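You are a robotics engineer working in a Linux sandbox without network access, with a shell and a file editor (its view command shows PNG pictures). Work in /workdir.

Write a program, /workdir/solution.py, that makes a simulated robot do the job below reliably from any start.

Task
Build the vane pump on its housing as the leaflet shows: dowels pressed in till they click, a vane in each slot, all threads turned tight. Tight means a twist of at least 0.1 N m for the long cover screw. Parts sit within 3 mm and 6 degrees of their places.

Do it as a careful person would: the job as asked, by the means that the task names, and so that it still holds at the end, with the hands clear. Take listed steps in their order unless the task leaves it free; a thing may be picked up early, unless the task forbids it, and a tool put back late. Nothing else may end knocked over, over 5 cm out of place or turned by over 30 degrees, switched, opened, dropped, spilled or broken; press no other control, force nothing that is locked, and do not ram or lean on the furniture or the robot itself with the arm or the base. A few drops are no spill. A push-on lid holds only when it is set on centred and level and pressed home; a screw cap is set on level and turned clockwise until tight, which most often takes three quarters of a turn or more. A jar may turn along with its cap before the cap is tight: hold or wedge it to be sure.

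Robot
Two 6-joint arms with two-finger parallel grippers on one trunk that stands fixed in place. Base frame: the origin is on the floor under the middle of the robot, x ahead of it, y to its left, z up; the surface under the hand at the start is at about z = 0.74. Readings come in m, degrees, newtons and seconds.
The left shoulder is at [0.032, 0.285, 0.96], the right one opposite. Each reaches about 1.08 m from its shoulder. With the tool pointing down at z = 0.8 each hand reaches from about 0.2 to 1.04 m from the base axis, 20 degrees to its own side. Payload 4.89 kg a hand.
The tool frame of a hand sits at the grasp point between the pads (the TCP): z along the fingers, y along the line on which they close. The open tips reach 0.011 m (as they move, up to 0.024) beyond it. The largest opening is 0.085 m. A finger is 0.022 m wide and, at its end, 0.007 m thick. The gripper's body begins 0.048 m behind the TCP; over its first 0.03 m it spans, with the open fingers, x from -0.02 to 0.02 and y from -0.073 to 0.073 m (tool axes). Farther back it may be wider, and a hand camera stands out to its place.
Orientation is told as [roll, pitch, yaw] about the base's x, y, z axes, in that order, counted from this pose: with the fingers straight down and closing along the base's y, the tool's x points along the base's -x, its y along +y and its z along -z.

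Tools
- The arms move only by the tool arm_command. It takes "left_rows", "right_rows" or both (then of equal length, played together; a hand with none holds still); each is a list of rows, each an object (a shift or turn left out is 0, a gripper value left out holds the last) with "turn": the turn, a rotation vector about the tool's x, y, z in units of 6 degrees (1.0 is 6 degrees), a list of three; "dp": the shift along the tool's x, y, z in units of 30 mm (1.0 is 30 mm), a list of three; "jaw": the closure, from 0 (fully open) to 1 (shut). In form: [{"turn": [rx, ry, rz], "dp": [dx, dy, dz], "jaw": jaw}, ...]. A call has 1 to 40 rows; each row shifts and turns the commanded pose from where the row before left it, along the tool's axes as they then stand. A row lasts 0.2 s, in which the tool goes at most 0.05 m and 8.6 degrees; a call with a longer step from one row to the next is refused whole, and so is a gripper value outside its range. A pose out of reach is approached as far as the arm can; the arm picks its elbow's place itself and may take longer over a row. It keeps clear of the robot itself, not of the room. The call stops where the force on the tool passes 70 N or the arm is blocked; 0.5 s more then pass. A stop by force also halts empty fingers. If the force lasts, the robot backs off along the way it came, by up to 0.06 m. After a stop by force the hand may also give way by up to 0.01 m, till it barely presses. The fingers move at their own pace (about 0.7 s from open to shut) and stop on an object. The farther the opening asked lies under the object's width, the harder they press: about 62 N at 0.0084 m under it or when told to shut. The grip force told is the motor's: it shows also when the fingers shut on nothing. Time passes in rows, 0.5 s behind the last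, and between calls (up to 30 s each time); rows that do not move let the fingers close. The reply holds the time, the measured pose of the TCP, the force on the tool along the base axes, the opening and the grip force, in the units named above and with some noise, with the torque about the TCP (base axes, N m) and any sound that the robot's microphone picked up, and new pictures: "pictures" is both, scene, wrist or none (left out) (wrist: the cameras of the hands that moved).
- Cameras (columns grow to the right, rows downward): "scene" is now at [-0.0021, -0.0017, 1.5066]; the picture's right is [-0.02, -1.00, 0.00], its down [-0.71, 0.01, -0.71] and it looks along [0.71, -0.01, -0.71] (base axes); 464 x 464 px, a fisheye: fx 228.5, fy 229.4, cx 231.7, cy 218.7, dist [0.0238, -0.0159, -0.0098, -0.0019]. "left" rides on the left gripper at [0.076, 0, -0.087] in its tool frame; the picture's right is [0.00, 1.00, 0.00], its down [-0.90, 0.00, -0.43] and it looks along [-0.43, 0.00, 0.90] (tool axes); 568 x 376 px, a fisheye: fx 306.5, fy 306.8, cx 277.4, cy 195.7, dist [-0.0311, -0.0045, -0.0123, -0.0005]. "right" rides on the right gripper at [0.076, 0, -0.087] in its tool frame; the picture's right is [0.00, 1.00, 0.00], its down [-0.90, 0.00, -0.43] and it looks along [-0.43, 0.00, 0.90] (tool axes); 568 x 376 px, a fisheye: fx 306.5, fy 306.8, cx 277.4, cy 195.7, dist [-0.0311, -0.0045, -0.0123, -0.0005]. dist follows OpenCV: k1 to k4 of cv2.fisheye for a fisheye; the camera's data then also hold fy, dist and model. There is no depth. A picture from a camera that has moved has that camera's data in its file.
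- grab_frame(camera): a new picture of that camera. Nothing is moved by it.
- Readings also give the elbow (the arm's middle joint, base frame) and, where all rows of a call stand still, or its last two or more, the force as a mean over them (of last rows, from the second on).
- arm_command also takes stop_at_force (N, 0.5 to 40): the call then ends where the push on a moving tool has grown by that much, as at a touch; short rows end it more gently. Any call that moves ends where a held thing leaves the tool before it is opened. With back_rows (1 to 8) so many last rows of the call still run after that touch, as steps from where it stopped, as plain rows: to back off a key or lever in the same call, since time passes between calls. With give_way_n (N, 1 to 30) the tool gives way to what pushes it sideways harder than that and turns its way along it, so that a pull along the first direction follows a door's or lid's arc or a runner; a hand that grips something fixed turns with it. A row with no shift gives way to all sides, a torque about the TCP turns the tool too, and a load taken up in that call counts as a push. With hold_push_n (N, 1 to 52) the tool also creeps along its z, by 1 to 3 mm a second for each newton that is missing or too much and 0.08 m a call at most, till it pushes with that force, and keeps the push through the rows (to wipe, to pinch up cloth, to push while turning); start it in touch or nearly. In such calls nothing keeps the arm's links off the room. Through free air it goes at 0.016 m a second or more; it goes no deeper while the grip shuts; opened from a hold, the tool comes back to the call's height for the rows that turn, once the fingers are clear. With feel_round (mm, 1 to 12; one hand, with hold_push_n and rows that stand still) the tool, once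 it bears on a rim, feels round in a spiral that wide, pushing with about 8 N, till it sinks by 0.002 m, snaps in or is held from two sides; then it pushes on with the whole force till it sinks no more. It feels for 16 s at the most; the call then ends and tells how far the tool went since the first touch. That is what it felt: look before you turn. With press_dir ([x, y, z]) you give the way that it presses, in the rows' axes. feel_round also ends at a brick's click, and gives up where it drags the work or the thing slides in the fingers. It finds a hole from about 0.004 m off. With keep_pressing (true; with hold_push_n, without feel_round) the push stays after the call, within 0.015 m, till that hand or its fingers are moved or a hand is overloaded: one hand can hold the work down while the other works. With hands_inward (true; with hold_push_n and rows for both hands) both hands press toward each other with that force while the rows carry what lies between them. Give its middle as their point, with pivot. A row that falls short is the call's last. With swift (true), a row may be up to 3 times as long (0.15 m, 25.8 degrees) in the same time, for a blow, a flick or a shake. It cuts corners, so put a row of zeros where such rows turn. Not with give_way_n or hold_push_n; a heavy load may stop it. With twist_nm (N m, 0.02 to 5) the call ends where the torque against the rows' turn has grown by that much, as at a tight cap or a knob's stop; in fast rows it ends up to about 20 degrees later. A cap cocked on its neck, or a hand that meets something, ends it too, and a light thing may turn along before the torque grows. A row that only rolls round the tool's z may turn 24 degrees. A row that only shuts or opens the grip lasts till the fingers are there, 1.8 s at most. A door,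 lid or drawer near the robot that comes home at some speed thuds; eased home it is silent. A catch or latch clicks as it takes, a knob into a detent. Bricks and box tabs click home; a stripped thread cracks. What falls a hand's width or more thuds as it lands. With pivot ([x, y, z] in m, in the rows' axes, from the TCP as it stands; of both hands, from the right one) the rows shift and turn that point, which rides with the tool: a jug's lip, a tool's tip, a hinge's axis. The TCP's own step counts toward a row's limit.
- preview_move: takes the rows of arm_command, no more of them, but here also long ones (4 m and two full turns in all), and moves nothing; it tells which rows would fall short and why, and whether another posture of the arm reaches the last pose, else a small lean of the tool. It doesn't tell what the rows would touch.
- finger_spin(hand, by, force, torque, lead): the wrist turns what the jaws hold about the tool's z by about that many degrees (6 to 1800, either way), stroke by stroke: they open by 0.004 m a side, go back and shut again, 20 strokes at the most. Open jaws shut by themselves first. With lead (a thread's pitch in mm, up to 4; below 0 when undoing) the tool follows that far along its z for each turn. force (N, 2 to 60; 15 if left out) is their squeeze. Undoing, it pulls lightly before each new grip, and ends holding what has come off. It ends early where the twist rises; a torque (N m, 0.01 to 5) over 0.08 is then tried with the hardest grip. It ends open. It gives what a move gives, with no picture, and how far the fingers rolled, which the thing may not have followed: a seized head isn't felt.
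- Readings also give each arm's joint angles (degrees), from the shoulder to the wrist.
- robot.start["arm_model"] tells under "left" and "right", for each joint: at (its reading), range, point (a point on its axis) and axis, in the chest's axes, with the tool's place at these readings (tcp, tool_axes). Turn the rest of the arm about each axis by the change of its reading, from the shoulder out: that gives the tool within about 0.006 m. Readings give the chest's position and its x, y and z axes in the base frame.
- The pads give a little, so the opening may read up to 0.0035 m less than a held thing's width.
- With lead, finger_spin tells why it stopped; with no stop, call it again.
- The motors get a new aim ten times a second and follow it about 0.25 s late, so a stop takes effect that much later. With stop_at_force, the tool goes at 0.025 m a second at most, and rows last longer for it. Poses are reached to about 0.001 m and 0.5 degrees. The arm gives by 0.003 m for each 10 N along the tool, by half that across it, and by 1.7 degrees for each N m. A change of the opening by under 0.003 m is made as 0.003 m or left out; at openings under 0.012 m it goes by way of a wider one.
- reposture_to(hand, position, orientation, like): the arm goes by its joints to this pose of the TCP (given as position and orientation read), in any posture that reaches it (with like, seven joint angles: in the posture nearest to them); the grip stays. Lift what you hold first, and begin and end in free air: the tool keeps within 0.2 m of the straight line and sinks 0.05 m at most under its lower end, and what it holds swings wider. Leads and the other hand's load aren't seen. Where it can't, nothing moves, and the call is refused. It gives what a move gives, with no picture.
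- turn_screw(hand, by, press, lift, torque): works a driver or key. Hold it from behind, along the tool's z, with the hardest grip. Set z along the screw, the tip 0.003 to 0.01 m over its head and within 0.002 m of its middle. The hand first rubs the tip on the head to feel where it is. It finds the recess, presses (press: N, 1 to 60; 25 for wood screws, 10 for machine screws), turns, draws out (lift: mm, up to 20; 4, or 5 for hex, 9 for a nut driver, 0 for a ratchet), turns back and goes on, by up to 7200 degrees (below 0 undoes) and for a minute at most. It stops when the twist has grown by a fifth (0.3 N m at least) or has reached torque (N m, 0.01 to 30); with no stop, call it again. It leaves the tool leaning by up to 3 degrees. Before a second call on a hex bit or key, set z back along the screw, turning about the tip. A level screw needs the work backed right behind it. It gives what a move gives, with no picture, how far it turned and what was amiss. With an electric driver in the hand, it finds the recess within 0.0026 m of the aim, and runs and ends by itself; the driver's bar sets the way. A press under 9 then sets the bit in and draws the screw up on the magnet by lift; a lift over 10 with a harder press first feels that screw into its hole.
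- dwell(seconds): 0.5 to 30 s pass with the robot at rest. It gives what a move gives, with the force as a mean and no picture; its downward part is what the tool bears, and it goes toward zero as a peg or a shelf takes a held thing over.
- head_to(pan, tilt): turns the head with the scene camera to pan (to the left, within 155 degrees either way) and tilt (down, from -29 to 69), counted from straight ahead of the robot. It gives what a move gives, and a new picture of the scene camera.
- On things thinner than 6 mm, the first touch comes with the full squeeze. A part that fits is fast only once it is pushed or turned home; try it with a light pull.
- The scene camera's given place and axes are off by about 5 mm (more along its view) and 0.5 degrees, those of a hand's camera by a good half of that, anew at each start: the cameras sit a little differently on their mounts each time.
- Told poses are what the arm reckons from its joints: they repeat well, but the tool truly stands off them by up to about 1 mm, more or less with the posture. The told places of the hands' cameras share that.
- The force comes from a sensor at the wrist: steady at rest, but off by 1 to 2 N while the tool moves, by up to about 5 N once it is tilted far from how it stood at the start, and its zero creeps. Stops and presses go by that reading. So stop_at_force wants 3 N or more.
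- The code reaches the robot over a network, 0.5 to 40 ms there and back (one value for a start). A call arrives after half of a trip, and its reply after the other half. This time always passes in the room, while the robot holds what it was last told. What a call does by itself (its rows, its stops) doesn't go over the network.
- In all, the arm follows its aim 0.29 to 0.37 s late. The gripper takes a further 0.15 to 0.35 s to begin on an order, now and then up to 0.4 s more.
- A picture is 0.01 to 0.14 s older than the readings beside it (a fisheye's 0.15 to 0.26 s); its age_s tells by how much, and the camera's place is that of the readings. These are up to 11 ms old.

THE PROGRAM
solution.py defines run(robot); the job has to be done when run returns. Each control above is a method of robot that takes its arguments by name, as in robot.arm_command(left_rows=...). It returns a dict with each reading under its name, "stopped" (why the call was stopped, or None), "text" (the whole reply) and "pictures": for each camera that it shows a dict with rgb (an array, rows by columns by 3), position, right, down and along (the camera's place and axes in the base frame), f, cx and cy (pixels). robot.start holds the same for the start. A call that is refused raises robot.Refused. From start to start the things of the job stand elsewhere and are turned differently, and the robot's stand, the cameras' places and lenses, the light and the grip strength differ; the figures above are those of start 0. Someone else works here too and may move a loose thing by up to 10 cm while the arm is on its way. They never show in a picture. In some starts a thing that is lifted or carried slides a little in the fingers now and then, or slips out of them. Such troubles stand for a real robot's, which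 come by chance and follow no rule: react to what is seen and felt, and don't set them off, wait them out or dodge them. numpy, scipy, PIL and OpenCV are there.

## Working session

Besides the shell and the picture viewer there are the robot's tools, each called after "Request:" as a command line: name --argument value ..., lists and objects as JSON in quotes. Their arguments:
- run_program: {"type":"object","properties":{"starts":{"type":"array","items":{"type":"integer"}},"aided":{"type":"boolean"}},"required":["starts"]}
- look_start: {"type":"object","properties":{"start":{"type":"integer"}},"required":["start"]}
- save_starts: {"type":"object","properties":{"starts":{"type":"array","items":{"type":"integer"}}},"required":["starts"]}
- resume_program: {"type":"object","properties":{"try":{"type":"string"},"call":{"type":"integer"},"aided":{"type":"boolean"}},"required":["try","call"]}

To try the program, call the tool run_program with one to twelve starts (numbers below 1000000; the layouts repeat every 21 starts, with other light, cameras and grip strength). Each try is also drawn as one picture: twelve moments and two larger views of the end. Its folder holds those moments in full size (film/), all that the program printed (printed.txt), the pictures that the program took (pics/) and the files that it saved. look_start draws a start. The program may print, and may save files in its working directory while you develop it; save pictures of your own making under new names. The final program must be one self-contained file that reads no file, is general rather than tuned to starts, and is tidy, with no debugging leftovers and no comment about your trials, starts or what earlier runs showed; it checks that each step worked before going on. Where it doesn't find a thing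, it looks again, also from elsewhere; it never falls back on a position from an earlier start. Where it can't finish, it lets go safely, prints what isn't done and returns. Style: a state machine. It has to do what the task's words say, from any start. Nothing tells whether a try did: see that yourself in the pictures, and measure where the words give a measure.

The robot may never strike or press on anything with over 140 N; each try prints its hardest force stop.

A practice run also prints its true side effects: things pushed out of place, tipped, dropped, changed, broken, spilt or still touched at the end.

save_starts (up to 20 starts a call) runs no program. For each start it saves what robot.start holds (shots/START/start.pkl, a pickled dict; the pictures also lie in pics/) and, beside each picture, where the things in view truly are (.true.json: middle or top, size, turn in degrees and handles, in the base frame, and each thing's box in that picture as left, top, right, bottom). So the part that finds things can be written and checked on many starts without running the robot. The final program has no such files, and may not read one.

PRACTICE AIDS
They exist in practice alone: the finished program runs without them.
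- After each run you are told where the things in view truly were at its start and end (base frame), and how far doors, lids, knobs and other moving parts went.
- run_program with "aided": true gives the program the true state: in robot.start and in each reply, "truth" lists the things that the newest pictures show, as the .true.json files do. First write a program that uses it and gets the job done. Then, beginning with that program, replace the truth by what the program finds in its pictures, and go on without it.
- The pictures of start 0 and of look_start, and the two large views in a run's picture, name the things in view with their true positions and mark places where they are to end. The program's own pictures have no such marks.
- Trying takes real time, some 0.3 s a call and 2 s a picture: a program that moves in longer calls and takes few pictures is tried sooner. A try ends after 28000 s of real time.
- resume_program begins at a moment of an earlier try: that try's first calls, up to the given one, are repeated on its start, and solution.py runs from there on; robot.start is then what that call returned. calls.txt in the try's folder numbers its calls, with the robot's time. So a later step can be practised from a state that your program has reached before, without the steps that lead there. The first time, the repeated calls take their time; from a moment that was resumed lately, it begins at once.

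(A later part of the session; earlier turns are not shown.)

```bash
cd /workdir && cat src/g_handling.py
```

```text
# ------------------------------------------------------------------------------------------------ handling parts

@dataclass
class Hold:
    """How a kind of thing is taken between the pads."""
    width: float
    floor: float  # the fingertips' height over its underside
    ceiling: float  # where the gripped stretch ends
    squeeze: float = 10.0  # how far under its width the jaws are sent
    spare: float = 14.0  # how much wider they come to it
    round: bool = False
    turn: float = 0.0  # of the closing line from its y axis
    offsets: tuple = (0.0,)  # of the fingers' middle from its own, across the closing line
    steepest: float = 60.0  # it is built in only from grips that lean less than this

    def grips(self, steepest=90.0):
        """The tool's poses in the thing's frame that take it, each with how much it leans."""
        yaws = range(0, 360, 20) if self.round else (0, 180)
        pitches = [0] + [sign * pitch for pitch in range(6, 44, 4) for sign in (-1, 1)]
        for offset, yaw, pitch, roll in itertools.product(self.offsets, yaws, pitches, (0,) if self.round else (0, -4, 4)):
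            sine, cosine = np.sin(np.radians(abs(pitch))), np.cos(np.radians(pitch))
            from_corner = min(11 * cosine, (self.ceiling - self.floor) * cosine / (2.5 * sine + 1e-9))
            ahead = -np.sign(pitch) * (11 * cosine - from_corner)
            height = self.floor + 11 * sine + self.width / 2 * np.sin(np.radians(abs(roll)))
            tips = pose(yaw=self.turn) @ pose(offset, yaw=yaw) @ pose(ahead, 0, height, 0, pitch, roll) @ DOWN
            if abs(pitch) + 5 * abs(roll) < steepest:
                yield backed(tips, tip_reach(self.width)), abs(pitch) + 5 * abs(roll) + abs(offset)


@dataclass
class SlantHold:
    """How a toppled thing is taken so that it can be set down in another lie."""
    width: float
    stretches: tuple  # along its axis: the point that the pads cover, and the limits that the fingers keep within
    rolls: tuple = (0, -8, 8)  # about its axis
    floor: float = 0.0
    squeeze: float = 10.0
    spare: float = 8.0

    def grips(self, shape, then):
        """The tool's poses in the thing's frame whose fingertips stay off the ground in both lies, each with its cost."""
        tip, side = tip_reach(self.width), self.width / 2 + 7
        corners = np.array(list(itertools.product((-11, 11), (-side, side), (tip, tip - 38))))
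        to_upright = inverse(shape.lie)
        to_then = then.lie @ to_upright
        for (height, lowest, highest), roll, pitch, flip in itertools.product(
                self.stretches, self.rolls, range(-180, 180, 4), (0, 180)):
            orientation = shape.slope @ pose(yaw=roll, pitch=pitch - shape.tilt) @ pose(yaw=flip) @ DOWN
            lean = np.degrees(np.arccos(np.clip(-max(orientation[2, 2], (to_then @ orientation)[2, 2]), -1, 1)))
            for margin, end in itertools.product(np.arange(6, 0.9, -0.5) if lean < 69 else (), (0, -1, 1)):
                tool = aimed(orientation, carry(shape.lie, (0, 0, height)), (end * (11 - margin), 0, tip - margin))
                here, there, along = (carry(m @ tool, corners)[:, 2] for m in (np.eye(4), to_then, to_upright))
                if min(here.min(), there.min()) > 0.7 and lowest < along.min() and along.max() < highest:
                    yield tool, lean + abs(roll) - 2 * margin
                    break


ANYWHERE = -np.inf, np.inf
BY_SHAFT = SlantHold(12.0, ((46.0, 40.2, np.inf), (7.0, -np.inf, 17.5)), rolls=(0, -18, 18, -36, 36))
HOLDS = {
    HOUSING: Hold(58.0, 20.0, 34.0, spare=24.0),
    SEAL: Hold(24.0, 2.5, 8.0, round=True, steepest=12.0),
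    DOWEL: Hold(8.0, 15.0, 45.0, round=True),
    PLATE: Hold(57.6, 1.8, 8.0, steepest=20.0),
    RING: Hold(57.6, 4.0, 20.0, steepest=20.0),
    ROTOR: Hold(12.0, 40.2, 50.0, round=True),
    VANE: Hold(5.0, 13.0, 20.0, spare=11.0, offsets=(3.0,)),
    COVER: Hold(57.6, 1.8, 10.0, steepest=20.0),
    SCREW: Hold(10.5, 42.0, 49.0, round=True),
    DRIVER: Hold(42.0, 180.0, 220.0, squeeze=20.0, spare=22.0, steepest=1.0),
    ROTOR_TIPPED: BY_SHAFT,
    ROTOR_ON_RIM: BY_SHAFT,
    ROTOR_OVER: BY_SHAFT,
    SEAL_ON_RIM: SlantHold(24.0, ((4.0, *ANYWHERE),)),
    SEAL_OVER: SlantHold(24.0, ((4.0, *ANYWHERE),), rolls=(0,)),
    DOWEL_LYING: SlantHold(8.0, ((39.0, *ANYWHERE), (30.0, *ANYWHERE), (15.0, *ANYWHERE))),
    DOWEL_LEANING: SlantHold(8.0, ((36.0, 20.0, np.inf),), spare=14.0),
    SCREW_LYING: SlantHold(10.5, ((47.0, *ANYWHERE),)),
    SCREW_OVER: SlantHold(5.6, ((12.0, *ANYWHERE),), rolls=(0,)),
    VANE_FLAT: SlantHold(12.0, ((17.0, *ANYWHERE), (10.0, *ANYWHERE)), rolls=(0,)),
    VANE_ON_EDGE: SlantHold(5.0, ((15.0, *ANYWHERE),), rolls=(0,)),
}
BY_SIDES = {  # for slabs at any slant
    HOUSING: SlantHold(58.0, ((27.0, 9.0, np.inf),), rolls=(0,), spare=14.0),
    PLATE: SlantHold(57.6, ((4.0, *ANYWHERE),), rolls=(0,), spare=12.0),
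    RING: SlantHold(57.6, tuple((height, *ANYWHERE) for height in (10.0, 16.0, 4.0)), rolls=(0,), spare=12.0),
    COVER: SlantHold(57.6, ((5.0, *ANYWHERE),), rolls=(0,), spare=12.0),
}
OTHER_HOLDS = [  # to draw a toppled thing, as it lies, away from a neighbour
    *((shape, Hold(41.6, 14.0, 28.0, spare=8.0, steepest=35.0)) for shape in (ROTOR_TIPPED, ROTOR_ON_RIM, ROTOR_OVER)),
    (SCREW_LYING, Hold(5.6, 0.8, 8.0, spare=9.0, offsets=(0.0, -8.0, -16.0), steepest=40.0)),
    (DOWEL_LYING, Hold(8.0, 0.8, 8.0, spare=8.0, offsets=(0.0, 8.0), steepest=40.0)),
    *((shape, Hold(length, floor, floor + 7, spare=7.0, turn=90.0, offsets=(0.0, 8.0, -8.0), steepest=12.0))
      for shape, length, floor in ((DOWEL_LYING, 46.0, 0.8), (SCREW_LYING, 49.0, 0.8), (VANE_FLAT, 20.0, 0.8),
                                   (VANE_ON_EDGE, 20.0, 4.0), (SEAL_ON_RIM, 8.0, 12.0))),
]
CLOSE_LOOKS = ((35, 0, 100), (60, 0, 150), (20, 0, 130), (0, 0, 100), (-20, 0, 130))  # a target, in the tool's frame


@dataclass
class Plan:
    """How a thing gets to a goal."""
    arm: Arm
    hold: Hold
    grip: np.ndarray  # the tool's pose in the thing's frame
    goal: np.ndarray = None


def aimed(orientation, target, spot):
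    """The tool's pose of that orientation which has the target at `spot` in its own frame."""
    m = orientation.copy()
    m[:3, 3] = np.asarray(target) - m[:3, :3] @ spot
    return m


def spiral(attempt, radius):
    """Nothing at the first attempt, then ever wider shifts to all sides."""
    return radius * np.sqrt(attempt) * np.array([np.cos(2.4 * attempt), np.sin(2.4 * attempt), 0.0])


class Workplace:
    """Both arms at the bench: they look at things, take them and put them down."""

    def __init__(self, robot):
        self.robot = robot
        self.arms = [Arm(robot, "left"), Arm(robot, "right")]
        self.bench = Bench()

    def handiest(self, m):
        """The arm that has to stretch least to get over the pose."""
        return min(self.arms, key=lambda arm: arm.stretch_to(m))

    def park(self, arm):
        rest = pose(550.0, 450.0 * arm.side, TABLE + 340) @ DOWN
        if size(step_between(arm.aim, rest)) > 5:
            straight_up = raised(arm.aim, max(rest[2, 3] - arm.aim[2, 3], 0))
            arm.move(*(self.bench.route(arm, rest, arm.opening) or [straight_up, rest]))

    def travel(self, arm, goal, opening=None):
        """Takes the tool to the pose on a clear way, with the other arm out of the way."""
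        for other in self.arms:
            if other is not arm:
                self.park(other)
        stops = self.bench.route(arm, goal, max(arm.opening, opening or 0))
        if stops is None and opening is not None and opening < arm.opening:
            arm.grip(opening)
            stops = self.bench.route(arm, goal, opening)
        if stops is None:
            raise Setback(f"the {arm.hand} arm has no clear way")
        arm.move(*stops, opening=opening)

    def look(self, arm):
        view = arm.look()
        if arm.held:
            arm.held.pose = arm.at @ inverse(arm.held.grip)
        return view

    def in_the_way(self, arm, *ignore):
        """The boxes that may hide something from this arm's camera."""
        held = arm.held.boxes() if arm.held and arm.held not in ignore else []
        return [box.grown(1.5) for box in held] + [box.grown(-0.4) for box in self.bench.boxes(ignore)]

    def vantage(self, arm, target, orientation, spots=CLOSE_LOOKS):
        """The poses that the arm can get to and look at the target from."""
        opening = arm.opening if arm.held else FULL_OPENING
        for spot in spots:
            m = aimed(orientation, target, spot)
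            if self.bench.allows(arm, [m], opening, margin=10.0 * arm.calibrated) and self.bench.route(arm, m, opening):
                yield m

    def views_round(self, m, spots):
        """Pictures of the place from three sides."""
        arm = self.handiest(m)
        heading = arm.posture(pose(*m[:3, 3]) @ DOWN).heading
        views = []
        for turn in (-70, 0, 70):
            orientations = (pose(yaw=heading, pitch=pitch) @ pose(yaw=turn) @ DOWN for pitch in (0, -15, -30))
            tools = (tool for orientation in orientations for tool in self.vantage(arm, m[:3, 3], orientation, spots))
            tool = next(tools, None)
            if tool is not None:
                self.travel(arm, tool, FULL_OPENING)
                views.append(arm.look())
        return views

    def locate(self, arm, thing, view, within=0.0):
        """Measures a standing thing anew, searching `within` that far for it first."""
        guess = search_near([view], thing.shape, thing.pose, within) if within else thing.pose
        play = ON_TABLE if arm.calibrated else (30.0, 30.0, 5.0, 0.5, 0.5, 30.0)
        match = fit([view], thing.shape, guess, play, (4, 3, 2, 1.5), self.in_the_way(arm, thing))
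        trace(f"   locate {thing.shape.name} {show(match.pose)} moved {np.round(step_between(thing.pose, match.pose)[[0, 1, 5]], 2)} sup {match.support:.2f} seen {match.seen:.2f}")  # dev
        least = 0.57 if thing.shape is SEAL else 0.45 if thing.host else 0.5  # a seal's underside looks half like its face
        if match.support < least or match.seen < 0.25:
            raise thing.missed("is not where it was")
        self.bench.shift(thing, pose(*match.pose[:2, 3], thing.pose[2, 3], yaw_of(match.pose)))

    def takes(self, thing, m, hold, grips, margin=0.0):
        """The arms and grips that get at the thing if it has that pose, the easiest first."""
        opening = hold.width + hold.spare
        options, hand, driver = [], hand_balls(opening), self.bench.one(DRIVER)
        between = [] if thing.shape.upright in SLABS else [jaw_balls(opening)]
        for arm, (grip, cost) in itertools.product(self.arms, grips):
            posture = arm.posture(m @ grip)
            if posture.possible:
                cost += 0.04 * abs(posture.twist) + 0.1 * max(posture.stretch - 740, 0)
                if driver.stands and driver is not thing:  # it stands loosely, and a brush would turn it
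                    gaps = driver.boxes()[0].distance(carry(m @ grip, hand[:, :3])) - hand[:, 3]
                    cost += 0.3 * max(25 - gaps.min(), 0)
                cost += 30 * sum(size(step_between(tool, m @ grip)[3:]) < 25 for tool in thing.balked)
                options.append((cost, len(options), arm, grip))
        for _, _, arm, grip in sorted(options):
            take = m @ grip
            way = [take, raised(take, 25), raised(take, self.lift_of(thing)), backed(take, 70)]
            if (self.bench.allows(arm, way, opening, [thing], margin)
                    and self.bench.allows(arm, [take], opening, [thing], margin, between)):
                yield arm, grip

    def plan(self, thing, goals, hold, grips, margin=0.0):
        """The easiest way to get the thing to one of the goals by one of the grips, or None."""
        for arm, grip in self.takes(thing, thing.pose, hold, grips, margin):
            goal = self.best_goal(arm, thing, grip, hold.width, goals, spare=1.5)
            if goal is not None:
                return Plan(arm, hold, grip, goal)
        return None

    def best_goal(self, arm, thing, grip, opening, goals, spare=0.0):
        """That one of the goals which the arm gets to with its wrist turned least, or None."""
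        for goal in sorted(goals, key=lambda m: abs(arm.posture(m @ grip).twist)):
            way = [raised(goal @ grip, height) for height in (0, 30, 70)]
            if (all(arm.posture(m).stretch < LONGEST_STRETCH - 3 * spare for m in way)
                    and self.bench.allows(arm, way, opening + 6, [thing, *self.bench.riders(thing)], spare - 2.5)):
                return goal
        return None

    @staticmethod
    def depth_of(thing):
        """How deep the thing stands in its rack."""
        return thing.host.shape.height - thing.seat[2, 3] if thing.host else 0.0

    def lift_of(self, thing):
        if thing.shape.tilt and thing.shape.upright in SLABS:  # it may hang on a dowel
            return 80.0
        return max(self.depth_of(thing) + 20.0, 45.0)

    def take(self, thing, plan):
        """Looks at the thing on the way down to it, grips it and lifts it clear."""
        arm, hold, grip = plan.arm, plan.hold, plan.grip
        self.travel(arm, backed(thing.pose @ grip, 70), hold.width + hold.spare)
        if not thing.shape.tilt:
            self.locate(arm, thing if thing.shape is DRIVER else thing.host or thing, self.look(arm), within=14.0)
            arm.move(raised(thing.pose @ grip, thing.shape.height - hold.floor + 8))
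            self.locate(arm, thing, self.look(arm))
        self.grasp(thing, plan)

    def grasp(self, thing, plan):
        arm, hold, grip = plan.arm, plan.hold, plan.grip
        gap = thing.shape.height - hold.floor + 8
        target = thing.pose @ grip
        across = (thing.pose @ thing.shape.slope)[:3, 1]
        up = (0, 0, 1) - across[2] * across  # the fingers come down along its sides
        arm.settle(shifted(target, gap * up), within=0.6)
        if arm.feel(target[:3, 3] - arm.aim[:3, 3], force=6.0, stride=5.0) and arm.at[2, 3] > target[2, 3] + 1.5:
            thing.balked += (target,)
            arm.move(shifted(arm.at, (gap + 10) * up))
            raise thing.missed("is in the fingers' way")
        off = step_between(target, arm.at) * (1, 0, 1, 0, 1, 0)  # the pads set the rest right
        arm.grip(hold.width - hold.squeeze)
        trace(f"   gripped {thing.shape.name} opening {arm.opening:.1f} {arm.reply[arm.hand + '_gripper_force']} N off {np.round(off, 2)} F {arm.force}")  # dev
        if not -4.0 < arm.opening - hold.width < (3.5 if thing.shape is DRIVER else 1.5):
            arm.grip(hold.width + hold.spare)
            arm.move(shifted(arm.at, (gap + 10) * up))
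            raise thing.missed("is not between the fingers")
        thing.hold, thing.grip, thing.girth, arm.held = hold, nudged(grip, off), arm.opening, thing
        thing.misses, thing.searches, thing.drags, thing.balked = 0, 0, 0, ()
< truncated lines 276-277 >
    def check_grip(self, arm, view, felt=0.0):
        """Notes it if the held thing has slid down between the pads, which a touch that came `felt` too early bears out.
        False if it does not show where it should."""
        thing = arm.held
        if thing.shape is VANE:  # the fingers hide it
            return True
        boxes = self.in_the_way(arm, thing)
        drops = np.arange(0, 14, 2.0)
        matches = [fit([view], thing.shape, raised(thing.pose, -drop), (0.3, 0.3, 1.0, 0.3, 0.3, 0.3), (2, 1.5), boxes)
                   for drop in drops]
        best = max(matches, key=lambda match: match.support)
        slide = thing.pose[2, 3] - best.pose[2, 3]
        trace(f"   in hand {thing.shape.name} {slide:.1f} {best.seen:.2f} of {np.round([m.support for m in matches], 2)}")  # dev
        slight = 0.8 < slide <= 3.0 and (best.support > 0.85 and best.seen > 0.8 or abs(slide - felt) < 0.8)
        if slight or slide > 3.0 and best.support > max(matches[0].support + 0.25, 0.6) and best.seen > 0.2:
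            trace(f"   ?? SLID {thing.shape.name} {slide:.1f}")  # dev
            thing.pose, thing.grip = best.pose, inverse(best.pose) @ arm.at
        return best.support > 0.3 or best.seen < 0.2 or thing.shape is DOWEL  # a dowel mirrors the dark pads

    @staticmethod
    def over(arm, goal):
        """How far the held thing still is over the goal."""
        step = step_between(goal, arm.at @ inverse(arm.held.grip))
        trace(f"   over {np.round(step, 2)} F {arm.force} open {arm.opening:.1f}")  # dev
        return step[2]

    def lower(self, arm, goal, entry, rest, force, feel_round=None):
        """Feels the held thing in till it is `rest` over the goal, trying round about where it catches. `entry` is
        how high over the goal it first meets what it goes into. Tells how high over the goal it has come to."""
        enough = entry - 12.0 if arm.held.shape is SCREW else rest + 1.6  # once let go, a screw slides in by itself
        step = 2.5 if arm.held.shape is DRIVER else 0.65  # a slight lean takes the driver's bit far off
        for attempt in range(8):
            arm.settle(raised(shifted(goal, spiral(attempt, step)), entry + 3) @ arm.held.grip)
            arm.feel((0, 0, rest - entry - 4.5), force=min(force, 6.0), stride=1.5)
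            left = self.over(arm, goal)
            if left > rest + 1.5:
                self.check_grip(arm, self.look(arm), felt=left - rest)
                left = self.over(arm, goal)
            if left > rest + 1.0:
                arm.press(force, feel_round)
                left = self.over(arm, goal)
            if left < enough:
                return left
            arm.move(raised(arm.aim, entry + 3 - left), stride=5.0)
        arm.move(raised(arm.aim, 25), stride=10.0)
        raise Setback(f"the {arm.held.shape.name} does not go in")

    def release(self, arm, m, widen):
        """Lets go of the held thing, which then stands at that pose, and draws the fingers off it."""
        thing = arm.held
        thing.grip, arm.held = None, None
        self.bench.shift(thing, m)
        arm.grip(arm.opening + widen)
        arm.move(raised(arm.aim, max(thing.shape.height - thing.hold.floor + 15, 45)), stride=15.0)

    def set_down(self, arm, goal):
        """Stands the held thing on the bench."""
        thing = arm.held
        self.travel(arm, raised(goal, 60) @ thing.grip)
        arm.feel((0, 0, -65), force=5.0, stride=2.5)
        if self.over(arm, goal) > 7.0:
            arm.move(raised(goal, 60) @ thing.grip, stride=15.0)
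            self.bench.rule_out(goal, thing.shape.radius)
            raise Setback(f"something lies where the {thing.shape.name} was to go")
        thing.host = None
        self.release(arm, goal, max(thing.hold.spare, 11.0))

    def shed(self, arm):
        """Lets go, low over a free place, of a thing that sits askew in the fingers, and wipes them off it."""
        thing = arm.held
        opening = min(2 * thing.shape.radius + 24, FULL_OPENING)
        for spot in self.handy_spots(thing, thing.shape):
            low = aimed(arm.upright_at(spot), spot[:3, 3], (0, 0, tip_reach(opening) + 1.5))
            wipe = shifted(low, 30 * low[:3, 0])
            if self.bench.allows(arm, [raised(low, 90), low, wipe], opening):
                self.travel(arm, raised(low, 90))
                arm.feel((0, 0, -90))
                thing.pose, arm.held = spot, None
                thing.stray()
                arm.grip(opening)
                arm.feel(low[:3, 3] - raised(arm.aim, 0.5)[:3, 3], force=4.0)
                arm.move(shifted(arm.aim, 30 * low[:3, 0]), raised(wipe, 70), stride=8.0)
                return

    def handy_spots(self, thing, shape, keep_free=None):
        """Free places on the bench in easy reach for the thing to rest as that shape, the best first."""
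        candidates = [pose(x, y, TABLE, yaw) for x, y, yaw
                      in itertools.product(range(660, 880, 20), range(-420, 421, 20), range(0, 180, 30))
                      if keep_free is None or apart(pose(x, y), keep_free) > 110 + shape.radius]
        spots = self.bench.spots(shape, candidates, [thing])
        spots.sort(key=lambda spot: apart(spot[1], thing.pose) / 10 - min(spot[0], 40 if shape.radius > 30 else 70))
        arms = [arm for arm in self.arms if arm.held is thing] or self.arms
        handy = (m for _, m in spots if min(arm.stretch_to(m) for arm in arms) < LONGEST_STRETCH - 30)
        return [alike for m in itertools.islice(handy, 12) for alike in (m, m @ pose(yaw=180))]

    def put_back(self, arm):
        """Puts the held thing back into its rack, or stands it on the bench."""
        thing = arm.held
        if thing.host:
            goals = turned_alike(thing.shape, thing.host.pose @ thing.seat)
        else:
            goals = self.handy_spots(thing, thing.shape)
        goal = self.best_goal(arm, thing, thing.grip, thing.hold.width, goals)
        if goal is None:
            raise Setback(f"there is no place to put the {thing.shape.name}")
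        if thing.host is None:
            return self.set_down(arm, goal)
        thing.seat = inverse(thing.host.pose) @ goal
        self.travel(arm, raised(goal, self.lift_of(thing)) @ thing.grip)
        view = self.look(arm)
        self.check_grip(arm, view)
        if view.frame[2, 2] < -0.7:  # the camera looks down on the rack
            with contextlib.suppress(Setback):
                self.locate(arm, thing.host, view)
        goal = thing.host.pose @ thing.seat
        self.lower(arm, goal, self.depth_of(thing), 0.0, 6.0)
        self.release(arm, goal, max(thing.hold.spare, 11.0))

    def draw_near(self, thing, keep_free=None):
        """Brings a thing that is hard to grip where it lies, or in the way, to a better place."""
        hold = HOLDS[thing.shape]
        plan = self.plan(thing, self.handy_spots(thing, thing.shape, keep_free), hold, hold.grips())
        if plan:
            self.take(thing, plan)
            self.set_down(plan.arm, plan.goal)
        elif keep_free is not None or not self.make_room(thing):
            self.drag(thing)

    def make_room(self, thing):
        """Moves a loose neighbour that crowds the thing out of the fingers' way. False if there is none."""
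        def gap(other):
            return min(box.distance(thing.pose[:3, 3]) for box in other.boxes()) - thing.shape.radius

        loose = [other for other in self.bench.things
                 if other.shape in LOOSE[1:] and other is not thing and other.host is None and other.stands]
        for other in sorted(loose, key=gap):
            if gap(other) < 25 and other.pose[2, 3] > thing.pose[2, 3] - 3:
                self.draw_near(other, keep_free=thing.pose)
                return True
        return False

    def pulls(self, arm, thing):
        """The shifts that take the thing to a free place without crowding it more on the way, the best first."""
        normal = (thing.pose @ thing.shape.lie)[:3, 2]
        downhill = np.sign(normal[2]) * normal * (1, 1, 0)
        pulls = [np.array([x, y, 0.0]) for x in range(-120, 61, 10) for y in range(-100, 101, 10) if np.hypot(x, y) > 15]
        if size(downhill) > 0.05:
            pulls = [pull for pull in pulls if pull @ downhill > max(0.6 * size(pull), 35) * size(downhill)]
        room_round, rated = self.bench.room_round(thing.shape, [thing]), []
        for pull in pulls:
            rooms = np.array([room_round(shifted(thing.pose, share * pull)) for share in np.linspace(0, 1, 11)])
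            crowding = np.maximum(8 - rooms, 0).sum(1)
            if crowding[-1] == 0 and crowding[2:].max() <= crowding[0]:
                stretch = arm.stretch_to(shifted(thing.pose, pull))
                rated.append((stretch + 0.3 * size(pull) - 3 * min(rooms[-1].min(), 40), len(rated), pull))
        return [pull for _, _, pull in sorted(rated)]

    def hook(self, arm, thing):
        """The tool's pose in the thing's frame with a corner of the shut fingertips on its middle, and a pull from there,
        if possible one after which a grip gets at the thing."""
        shape, hold = thing.shape, HOLDS[thing.shape.upright]
        grips = [(grip, lean) for grip, lean in hold.grips() if abs(grip[2, 1]) < 0.01]
        pulls = self.pulls(arm, thing)
        freeing = (pull for pull in pulls  # the thing may lag behind the fingers
                   if all(any(self.takes(thing, shifted(thing.pose, pull * (1 - lag / size(pull))), hold, grips))
                          for lag in (18.0, 0.0)))
        corners = np.array([(x, y, tip_reach(0)) for x in (-11, 11) for y in (-7, 7)])
        heading = arm.posture(thing.pose @ DOWN).heading
        middle = carry(thing.pose @ shape.lie, (0, 0, shape.upright.height / 2)) + (0, 0, shape.upright.height / 2)
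        for pull in itertools.chain(itertools.islice(freeing, 8), pulls[:8]):
            for swing, pitch, turn in itertools.product((0, 25, -25, 50, -50), range(20, 52, 4), (45, -45, 0, 90, -90)):
                orientation = pose(yaw=heading + swing, pitch=-pitch) @ DOWN @ pose(yaw=turn)
                hook = aimed(orientation, middle, corners[carry(orientation, corners)[:, 2].argmin()])
                way = [shifted(raised(hook, height), share * pull) for height in (50, -6) for share in (0, 0.5, 1)]
                if self.bench.allows(arm, way, 0.0, [thing]) and self.bench.route(arm, way[0], 0.0):
                    trace(f"   drag {arm.hand} by {pull} swing {swing} pitch {pitch} turn {turn}")  # dev
                    return inverse(thing.pose) @ hook, pull
        raise Setback(f"the {shape.name} is out of reach")

    def drag(self, thing):
        """Pulls a thing that no grip reaches clear with the fingertips, pressing harder each time. They follow it down
        where it slides off what it leans on."""
        arm, shape = self.handiest(thing.pose), thing.shape
        push = (16 if shape.upright is COVER else 6) + 5 * thing.drags  # the cover has no bore to hook into
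        if push > 36:
            raise Setback(f"the {shape.name} does not come free")
        hook, pull = self.hook(arm, thing)
        self.travel(arm, raised(thing.pose @ hook, 50), 0.0)
        if not shape.tilt:
            self.locate(arm, thing, self.look(arm), within=14.0)
        thing.drags += 1
        arm.move(raised(thing.pose @ hook, 25))
        arm.feel((0, 0, -33), stride=2.5)
        arm.play(arm.between(arm.aim, shifted(arm.aim, pull), 3.0), hold_push_n=push, press_dir=(-arm.aim[2, :3]).tolist())
        arm.take_aim()
        self.bench.shift(thing, shifted(thing.pose, pull))
        arm.move(raised(arm.aim, 56), stride=15.0)
        if shape.tilt:
            thing.searches = 0
            thing.stray()
        else:
            self.locate(arm, thing, self.look(arm), within=25.0)

    def touch(self, arm, point, above):
        """Sets the shut fingertips down over the point; tells how far over it they meet something."""
        heading = arm.posture(pose(*point) @ DOWN).heading
        yaws = [yaw_of(arm.aim @ DOWN)] + [heading + turn for turn in (0, 45, -45, 90, -90)]
        hovers = [aimed(pose(yaw=yaw) @ DOWN, point, (0, 0, tip_reach(0) + above)) for yaw in yaws]
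        hover = next((m for m in hovers if self.bench.allows(arm, [m, raised(m, 2 - above)], 0.0, margin=-0.5)), hovers[1])
        self.travel(arm, raised(hover, 10), 0.0)
        arm.settle(hover, within=0.6)
        arm.feel((0, 0, -above - 4), force=4.0, stride=1.2)
        return self.tips_over(arm, point)

    @staticmethod
    def tips_over(arm, point):
        trace(f"   tips over {np.round(carry(arm.at, (0, 0, tip_reach(0))) - point, 2)} {arm.force}")  # dev
        return arm.at[2, 3] - tip_reach(0) - point[2]

    def calibrate_on(self, arm, thing):
        """Finds how the hand's camera sits, from views all round a wide part, and the hand's height by touching it."""
        height = thing.shape.face[0, 2]
        heading = arm.posture(thing.pose @ DOWN).heading
        views = []
        arm.grip(FULL_OPENING)
        for turn, spot in ((0, (0, 0, 190)), (0, (-20, 0, 100)), (0, (45, 0, 130)), (-45, (0, -50, 170)),
                           (-90, (30, 25, 90)), (45, (0, 50, 170)), (90, (30, -25, 90)), (150, (20, 0, 110))):
            for m in self.vantage(arm, carry(thing.pose, (0, 0, height)), pose(yaw=heading + turn) @ DOWN, [spot]):
                self.travel(arm, m)
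                views.append(arm.look())
                if len(views) == 1:
                    self.locate(arm, thing, views[0], within=25.0)
        boxes = self.in_the_way(arm, thing)
        match = find_mount(views, thing.shape, thing.pose, boxes) if len(views) > 3 else None
        trace(f"   {arm.hand} on {thing.shape.name} first {np.round(arm.mount, 2)} support {match and match.support} views {len(views)}")  # dev
        if not match or match.support < 0.7:
            arm.mount[:] = 0
            raise Setback(f"the {arm.hand} camera's views of the {thing.shape.name} disagree")
        self.bench.shift(thing, pose(*match.pose[:2, 3], TABLE, yaw_of(match.pose)))
        arm.calibrated = True
        end = min((thing.pose @ pose(x, 0, height) for x in (-34, 34)), key=arm.stretch_to)
        error = self.touch(arm, end[:3, 3], 8.0)
        arm.move(raised(arm.aim, 30))
        if abs(error) > 3:
            arm.calibrated = False
            raise Setback(f"the {thing.shape.name} is not under the fingers")
        arm.correct_level(error)
        for view in views:
            view.told = raised(view.told, -error)
        match = fit(views, thing.shape, thing.pose, (5, 5, 0.1, 0.2, 0.2, 5), (3, 2, 1.5), boxes, calibrate=True)
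        trace(f"   {arm.hand} mount {np.round(arm.mount, 2)} level {error:.2f} {show(match.pose)} support {match.support:.2f}")  # dev
        trace("      " + " ".join(str(np.round(step_between(match.pose, _fit([view], thing.shape, match.pose, boxes=boxes).pose)[:2], 2)) for view in views))  # dev
```

```bash
cd /workdir && ls runs/068_start65 | head -80; cat tools/lib.py; cat tools/t62.py
```

```text
calls.txt
film
film.png
fits.pkl
lies_01.pkl
lies_02.pkl
log.txt
pics
printed.txt
snap_0000_survey.pkl
snap_0028_calibrate.pkl
snap_0028_take_stock.pkl
snap_0071_move_housing.pkl
snap_0088_set_seal.pkl
snap_0097_find_stray.pkl
snap_0097_recover.pkl
snap_0109_set_seal.pkl
snap_0129_press_seal.pkl
snap_0141_set_dowel.pkl
snap_0199_press_dowel.pkl
snap_0210_set_dowel.pkl
snap_0232_press_dowel.pkl
snap_0242_set_plate.pkl
snap_0259_set_ring.pkl
snap_0284_set_rotor.pkl
snap_0301_set_vane.pkl
snap_0320_set_vane.pkl
snap_0341_set_vane.pkl
snap_0363_set_vane.pkl
snap_0381_set_vane.pkl
snap_0401_set_vane.pkl
snap_0422_set_cover.pkl
snap_0441_set_screw.pkl
snap_0459_set_screw.pkl
snap_0481_recover.pkl
snap_0481_survey.pkl
snap_0481_tighten.pkl
snap_0508_take_stock.pkl
snap_0508_tighten.pkl
snap_0528_tighten.pkl
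snap_0536_finish.pkl
snap_0569_done.pkl
solution.py
import glob,pickle,time,sys
trace=lambda *a,**k: None
_src=''.join(open(f).read() for f in sorted(glob.glob('/workdir/src/[a-y]_*.py')))
exec(compile(_src,'lib','exec'),globals())
CAM_IN_TOOL=np.eye(4); CAM_IN_TOOL[:3,:3]=np.array([[0,1,0],[-.9043,0,-.427],[-.427,0,.9043]]).T; CAM_IN_TOOL[:3,3]=76,0,-87
def loadview(f,mount=None,opening=85.2):
    r=pickle.load(open(f,'rb')); p=list(r['pictures'].values())[0]
    v=View(p,told_place(p),np.zeros(6) if mount is None else mount,[])
    v.tool=v.told@inverse(CAM_IN_TOOL); v.screens=[b.at(v.tool) for b in fingers(opening,2.0)]
    v.truth=r.get('truth'); return v
def overlay(v,items,S=2,crop=None,flip=True):
    im=cv2.resize(v.rgb.clip(0,255).astype(np.uint8)[:,:,::-1],None,fx=S,fy=S,interpolation=cv2.INTER_CUBIC)
    allq=[]
    for shape,m in items:
        P=carry(m,shape.seen_from(carry(inverse(m),v.frame[:3,3]))[:,:3]); ok=v.sees(P,[c.at(m) for c in shape.cores]); q=v.pixels(P); allq.append(q)
        for p,o in zip(q,ok):
            if np.abs(p).max()<2000: cv2.circle(im,tuple(np.round(((p+.5)*S-.5)*16).astype(int)),13,(0,0,255) if o else (255,0,255),-1,cv2.LINE_AA,4)
    if crop:
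        c=np.vstack(allq).mean(0)*S; w,h=crop
        x0=int(np.clip(c[0]-w/2,0,im.shape[1]-w)); y0=int(np.clip(c[1]-h/2,0,im.shape[0]-h)); im=im[y0:y0+h,x0:x0+w]
    return im[::-1,::-1].copy() if flip else im
def tile(ims,cols,out):
    ims=list(ims)
    while len(ims)%cols: ims.append(ims[0]*0)
    cv2.imwrite(out,np.vstack([np.hstack(ims[i:i+cols]) for i in range(0,len(ims),cols)]))
def show(m): return '(%.1f %.1f %.1f y%.1f l%.1f)'%(*m[:3,3],yaw_of(m),lean_of(m))

def loadjob(f):
    G=globals(); SH={v.name+('%.0f/%.0f'%(v.tilt,v.height) if v.tilt else ''):v for v in G.values() if isinstance(v,Shape)}
    class U(pickle.Unpickler):
        def persistent_load(s,p): return {"S":lambda:SH.get(p[1:],STAND),"R":lambda:None,"C":lambda:G[p[1:]],"D":lambda:None}[p[0]]()
    j=Job.__new__(Job); j.__dict__.update(U(open(f,'rb')).load()); return j
import lib,sys
from lib import *
import os,re
old=sys.argv[1]=='old'
if old:
    hb=lib.hand_balls
    lib.hand_balls=lambda o: np.array([b for b in hb(o) if b[0]!=-49])
class Got(Exception): pass
def take(self,thing,plan): raise Got(plan)
Job.take=take; Job.set_vane=None
Job.make_room=lambda s,t: False
rng=np.random.default_rng(3)
for name in 'ROTOR_TIPPED ROTOR_ON_RIM ROTOR_OVER SEAL_ON_RIM SEAL_OVER DOWEL_LYING SCREW_LYING SCREW_OVER VANE_FLAT VANE_ON_EDGE'.split():
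    sh=getattr(lib,name); out=''; t0=time.time()
    for k in range(8):
        j=loadjob('/workdir/runs/049_start38/snap_0121_set_dowel.pkl' if k%2 else '/workdir/runs/053_start42/'+sorted(os.path.basename(f) for f in glob.glob('/workdir/runs/053_start42/snap_*_set_dowel.pkl'))[0])
        th=j.bench.all(sh.upright)[0]; th.host=None; th.shape=sh
        room=j.bench.room_round(sh,[th])
        while True:
            m=pose(rng.uniform(680,950),rng.uniform(-250,300),TABLE,rng.uniform(0,360))
            if room(m).min()>15: break
        th.pose=m
        try: r=j.stand_up(); out+='v'
        except Got as g: out+='.' if isinstance(g.args[0].hold,SlantHold) else 'o'
        except Setback: out+='X'
    print(name,out,'%.0fs'%(time.time()-t0),flush=True)
```

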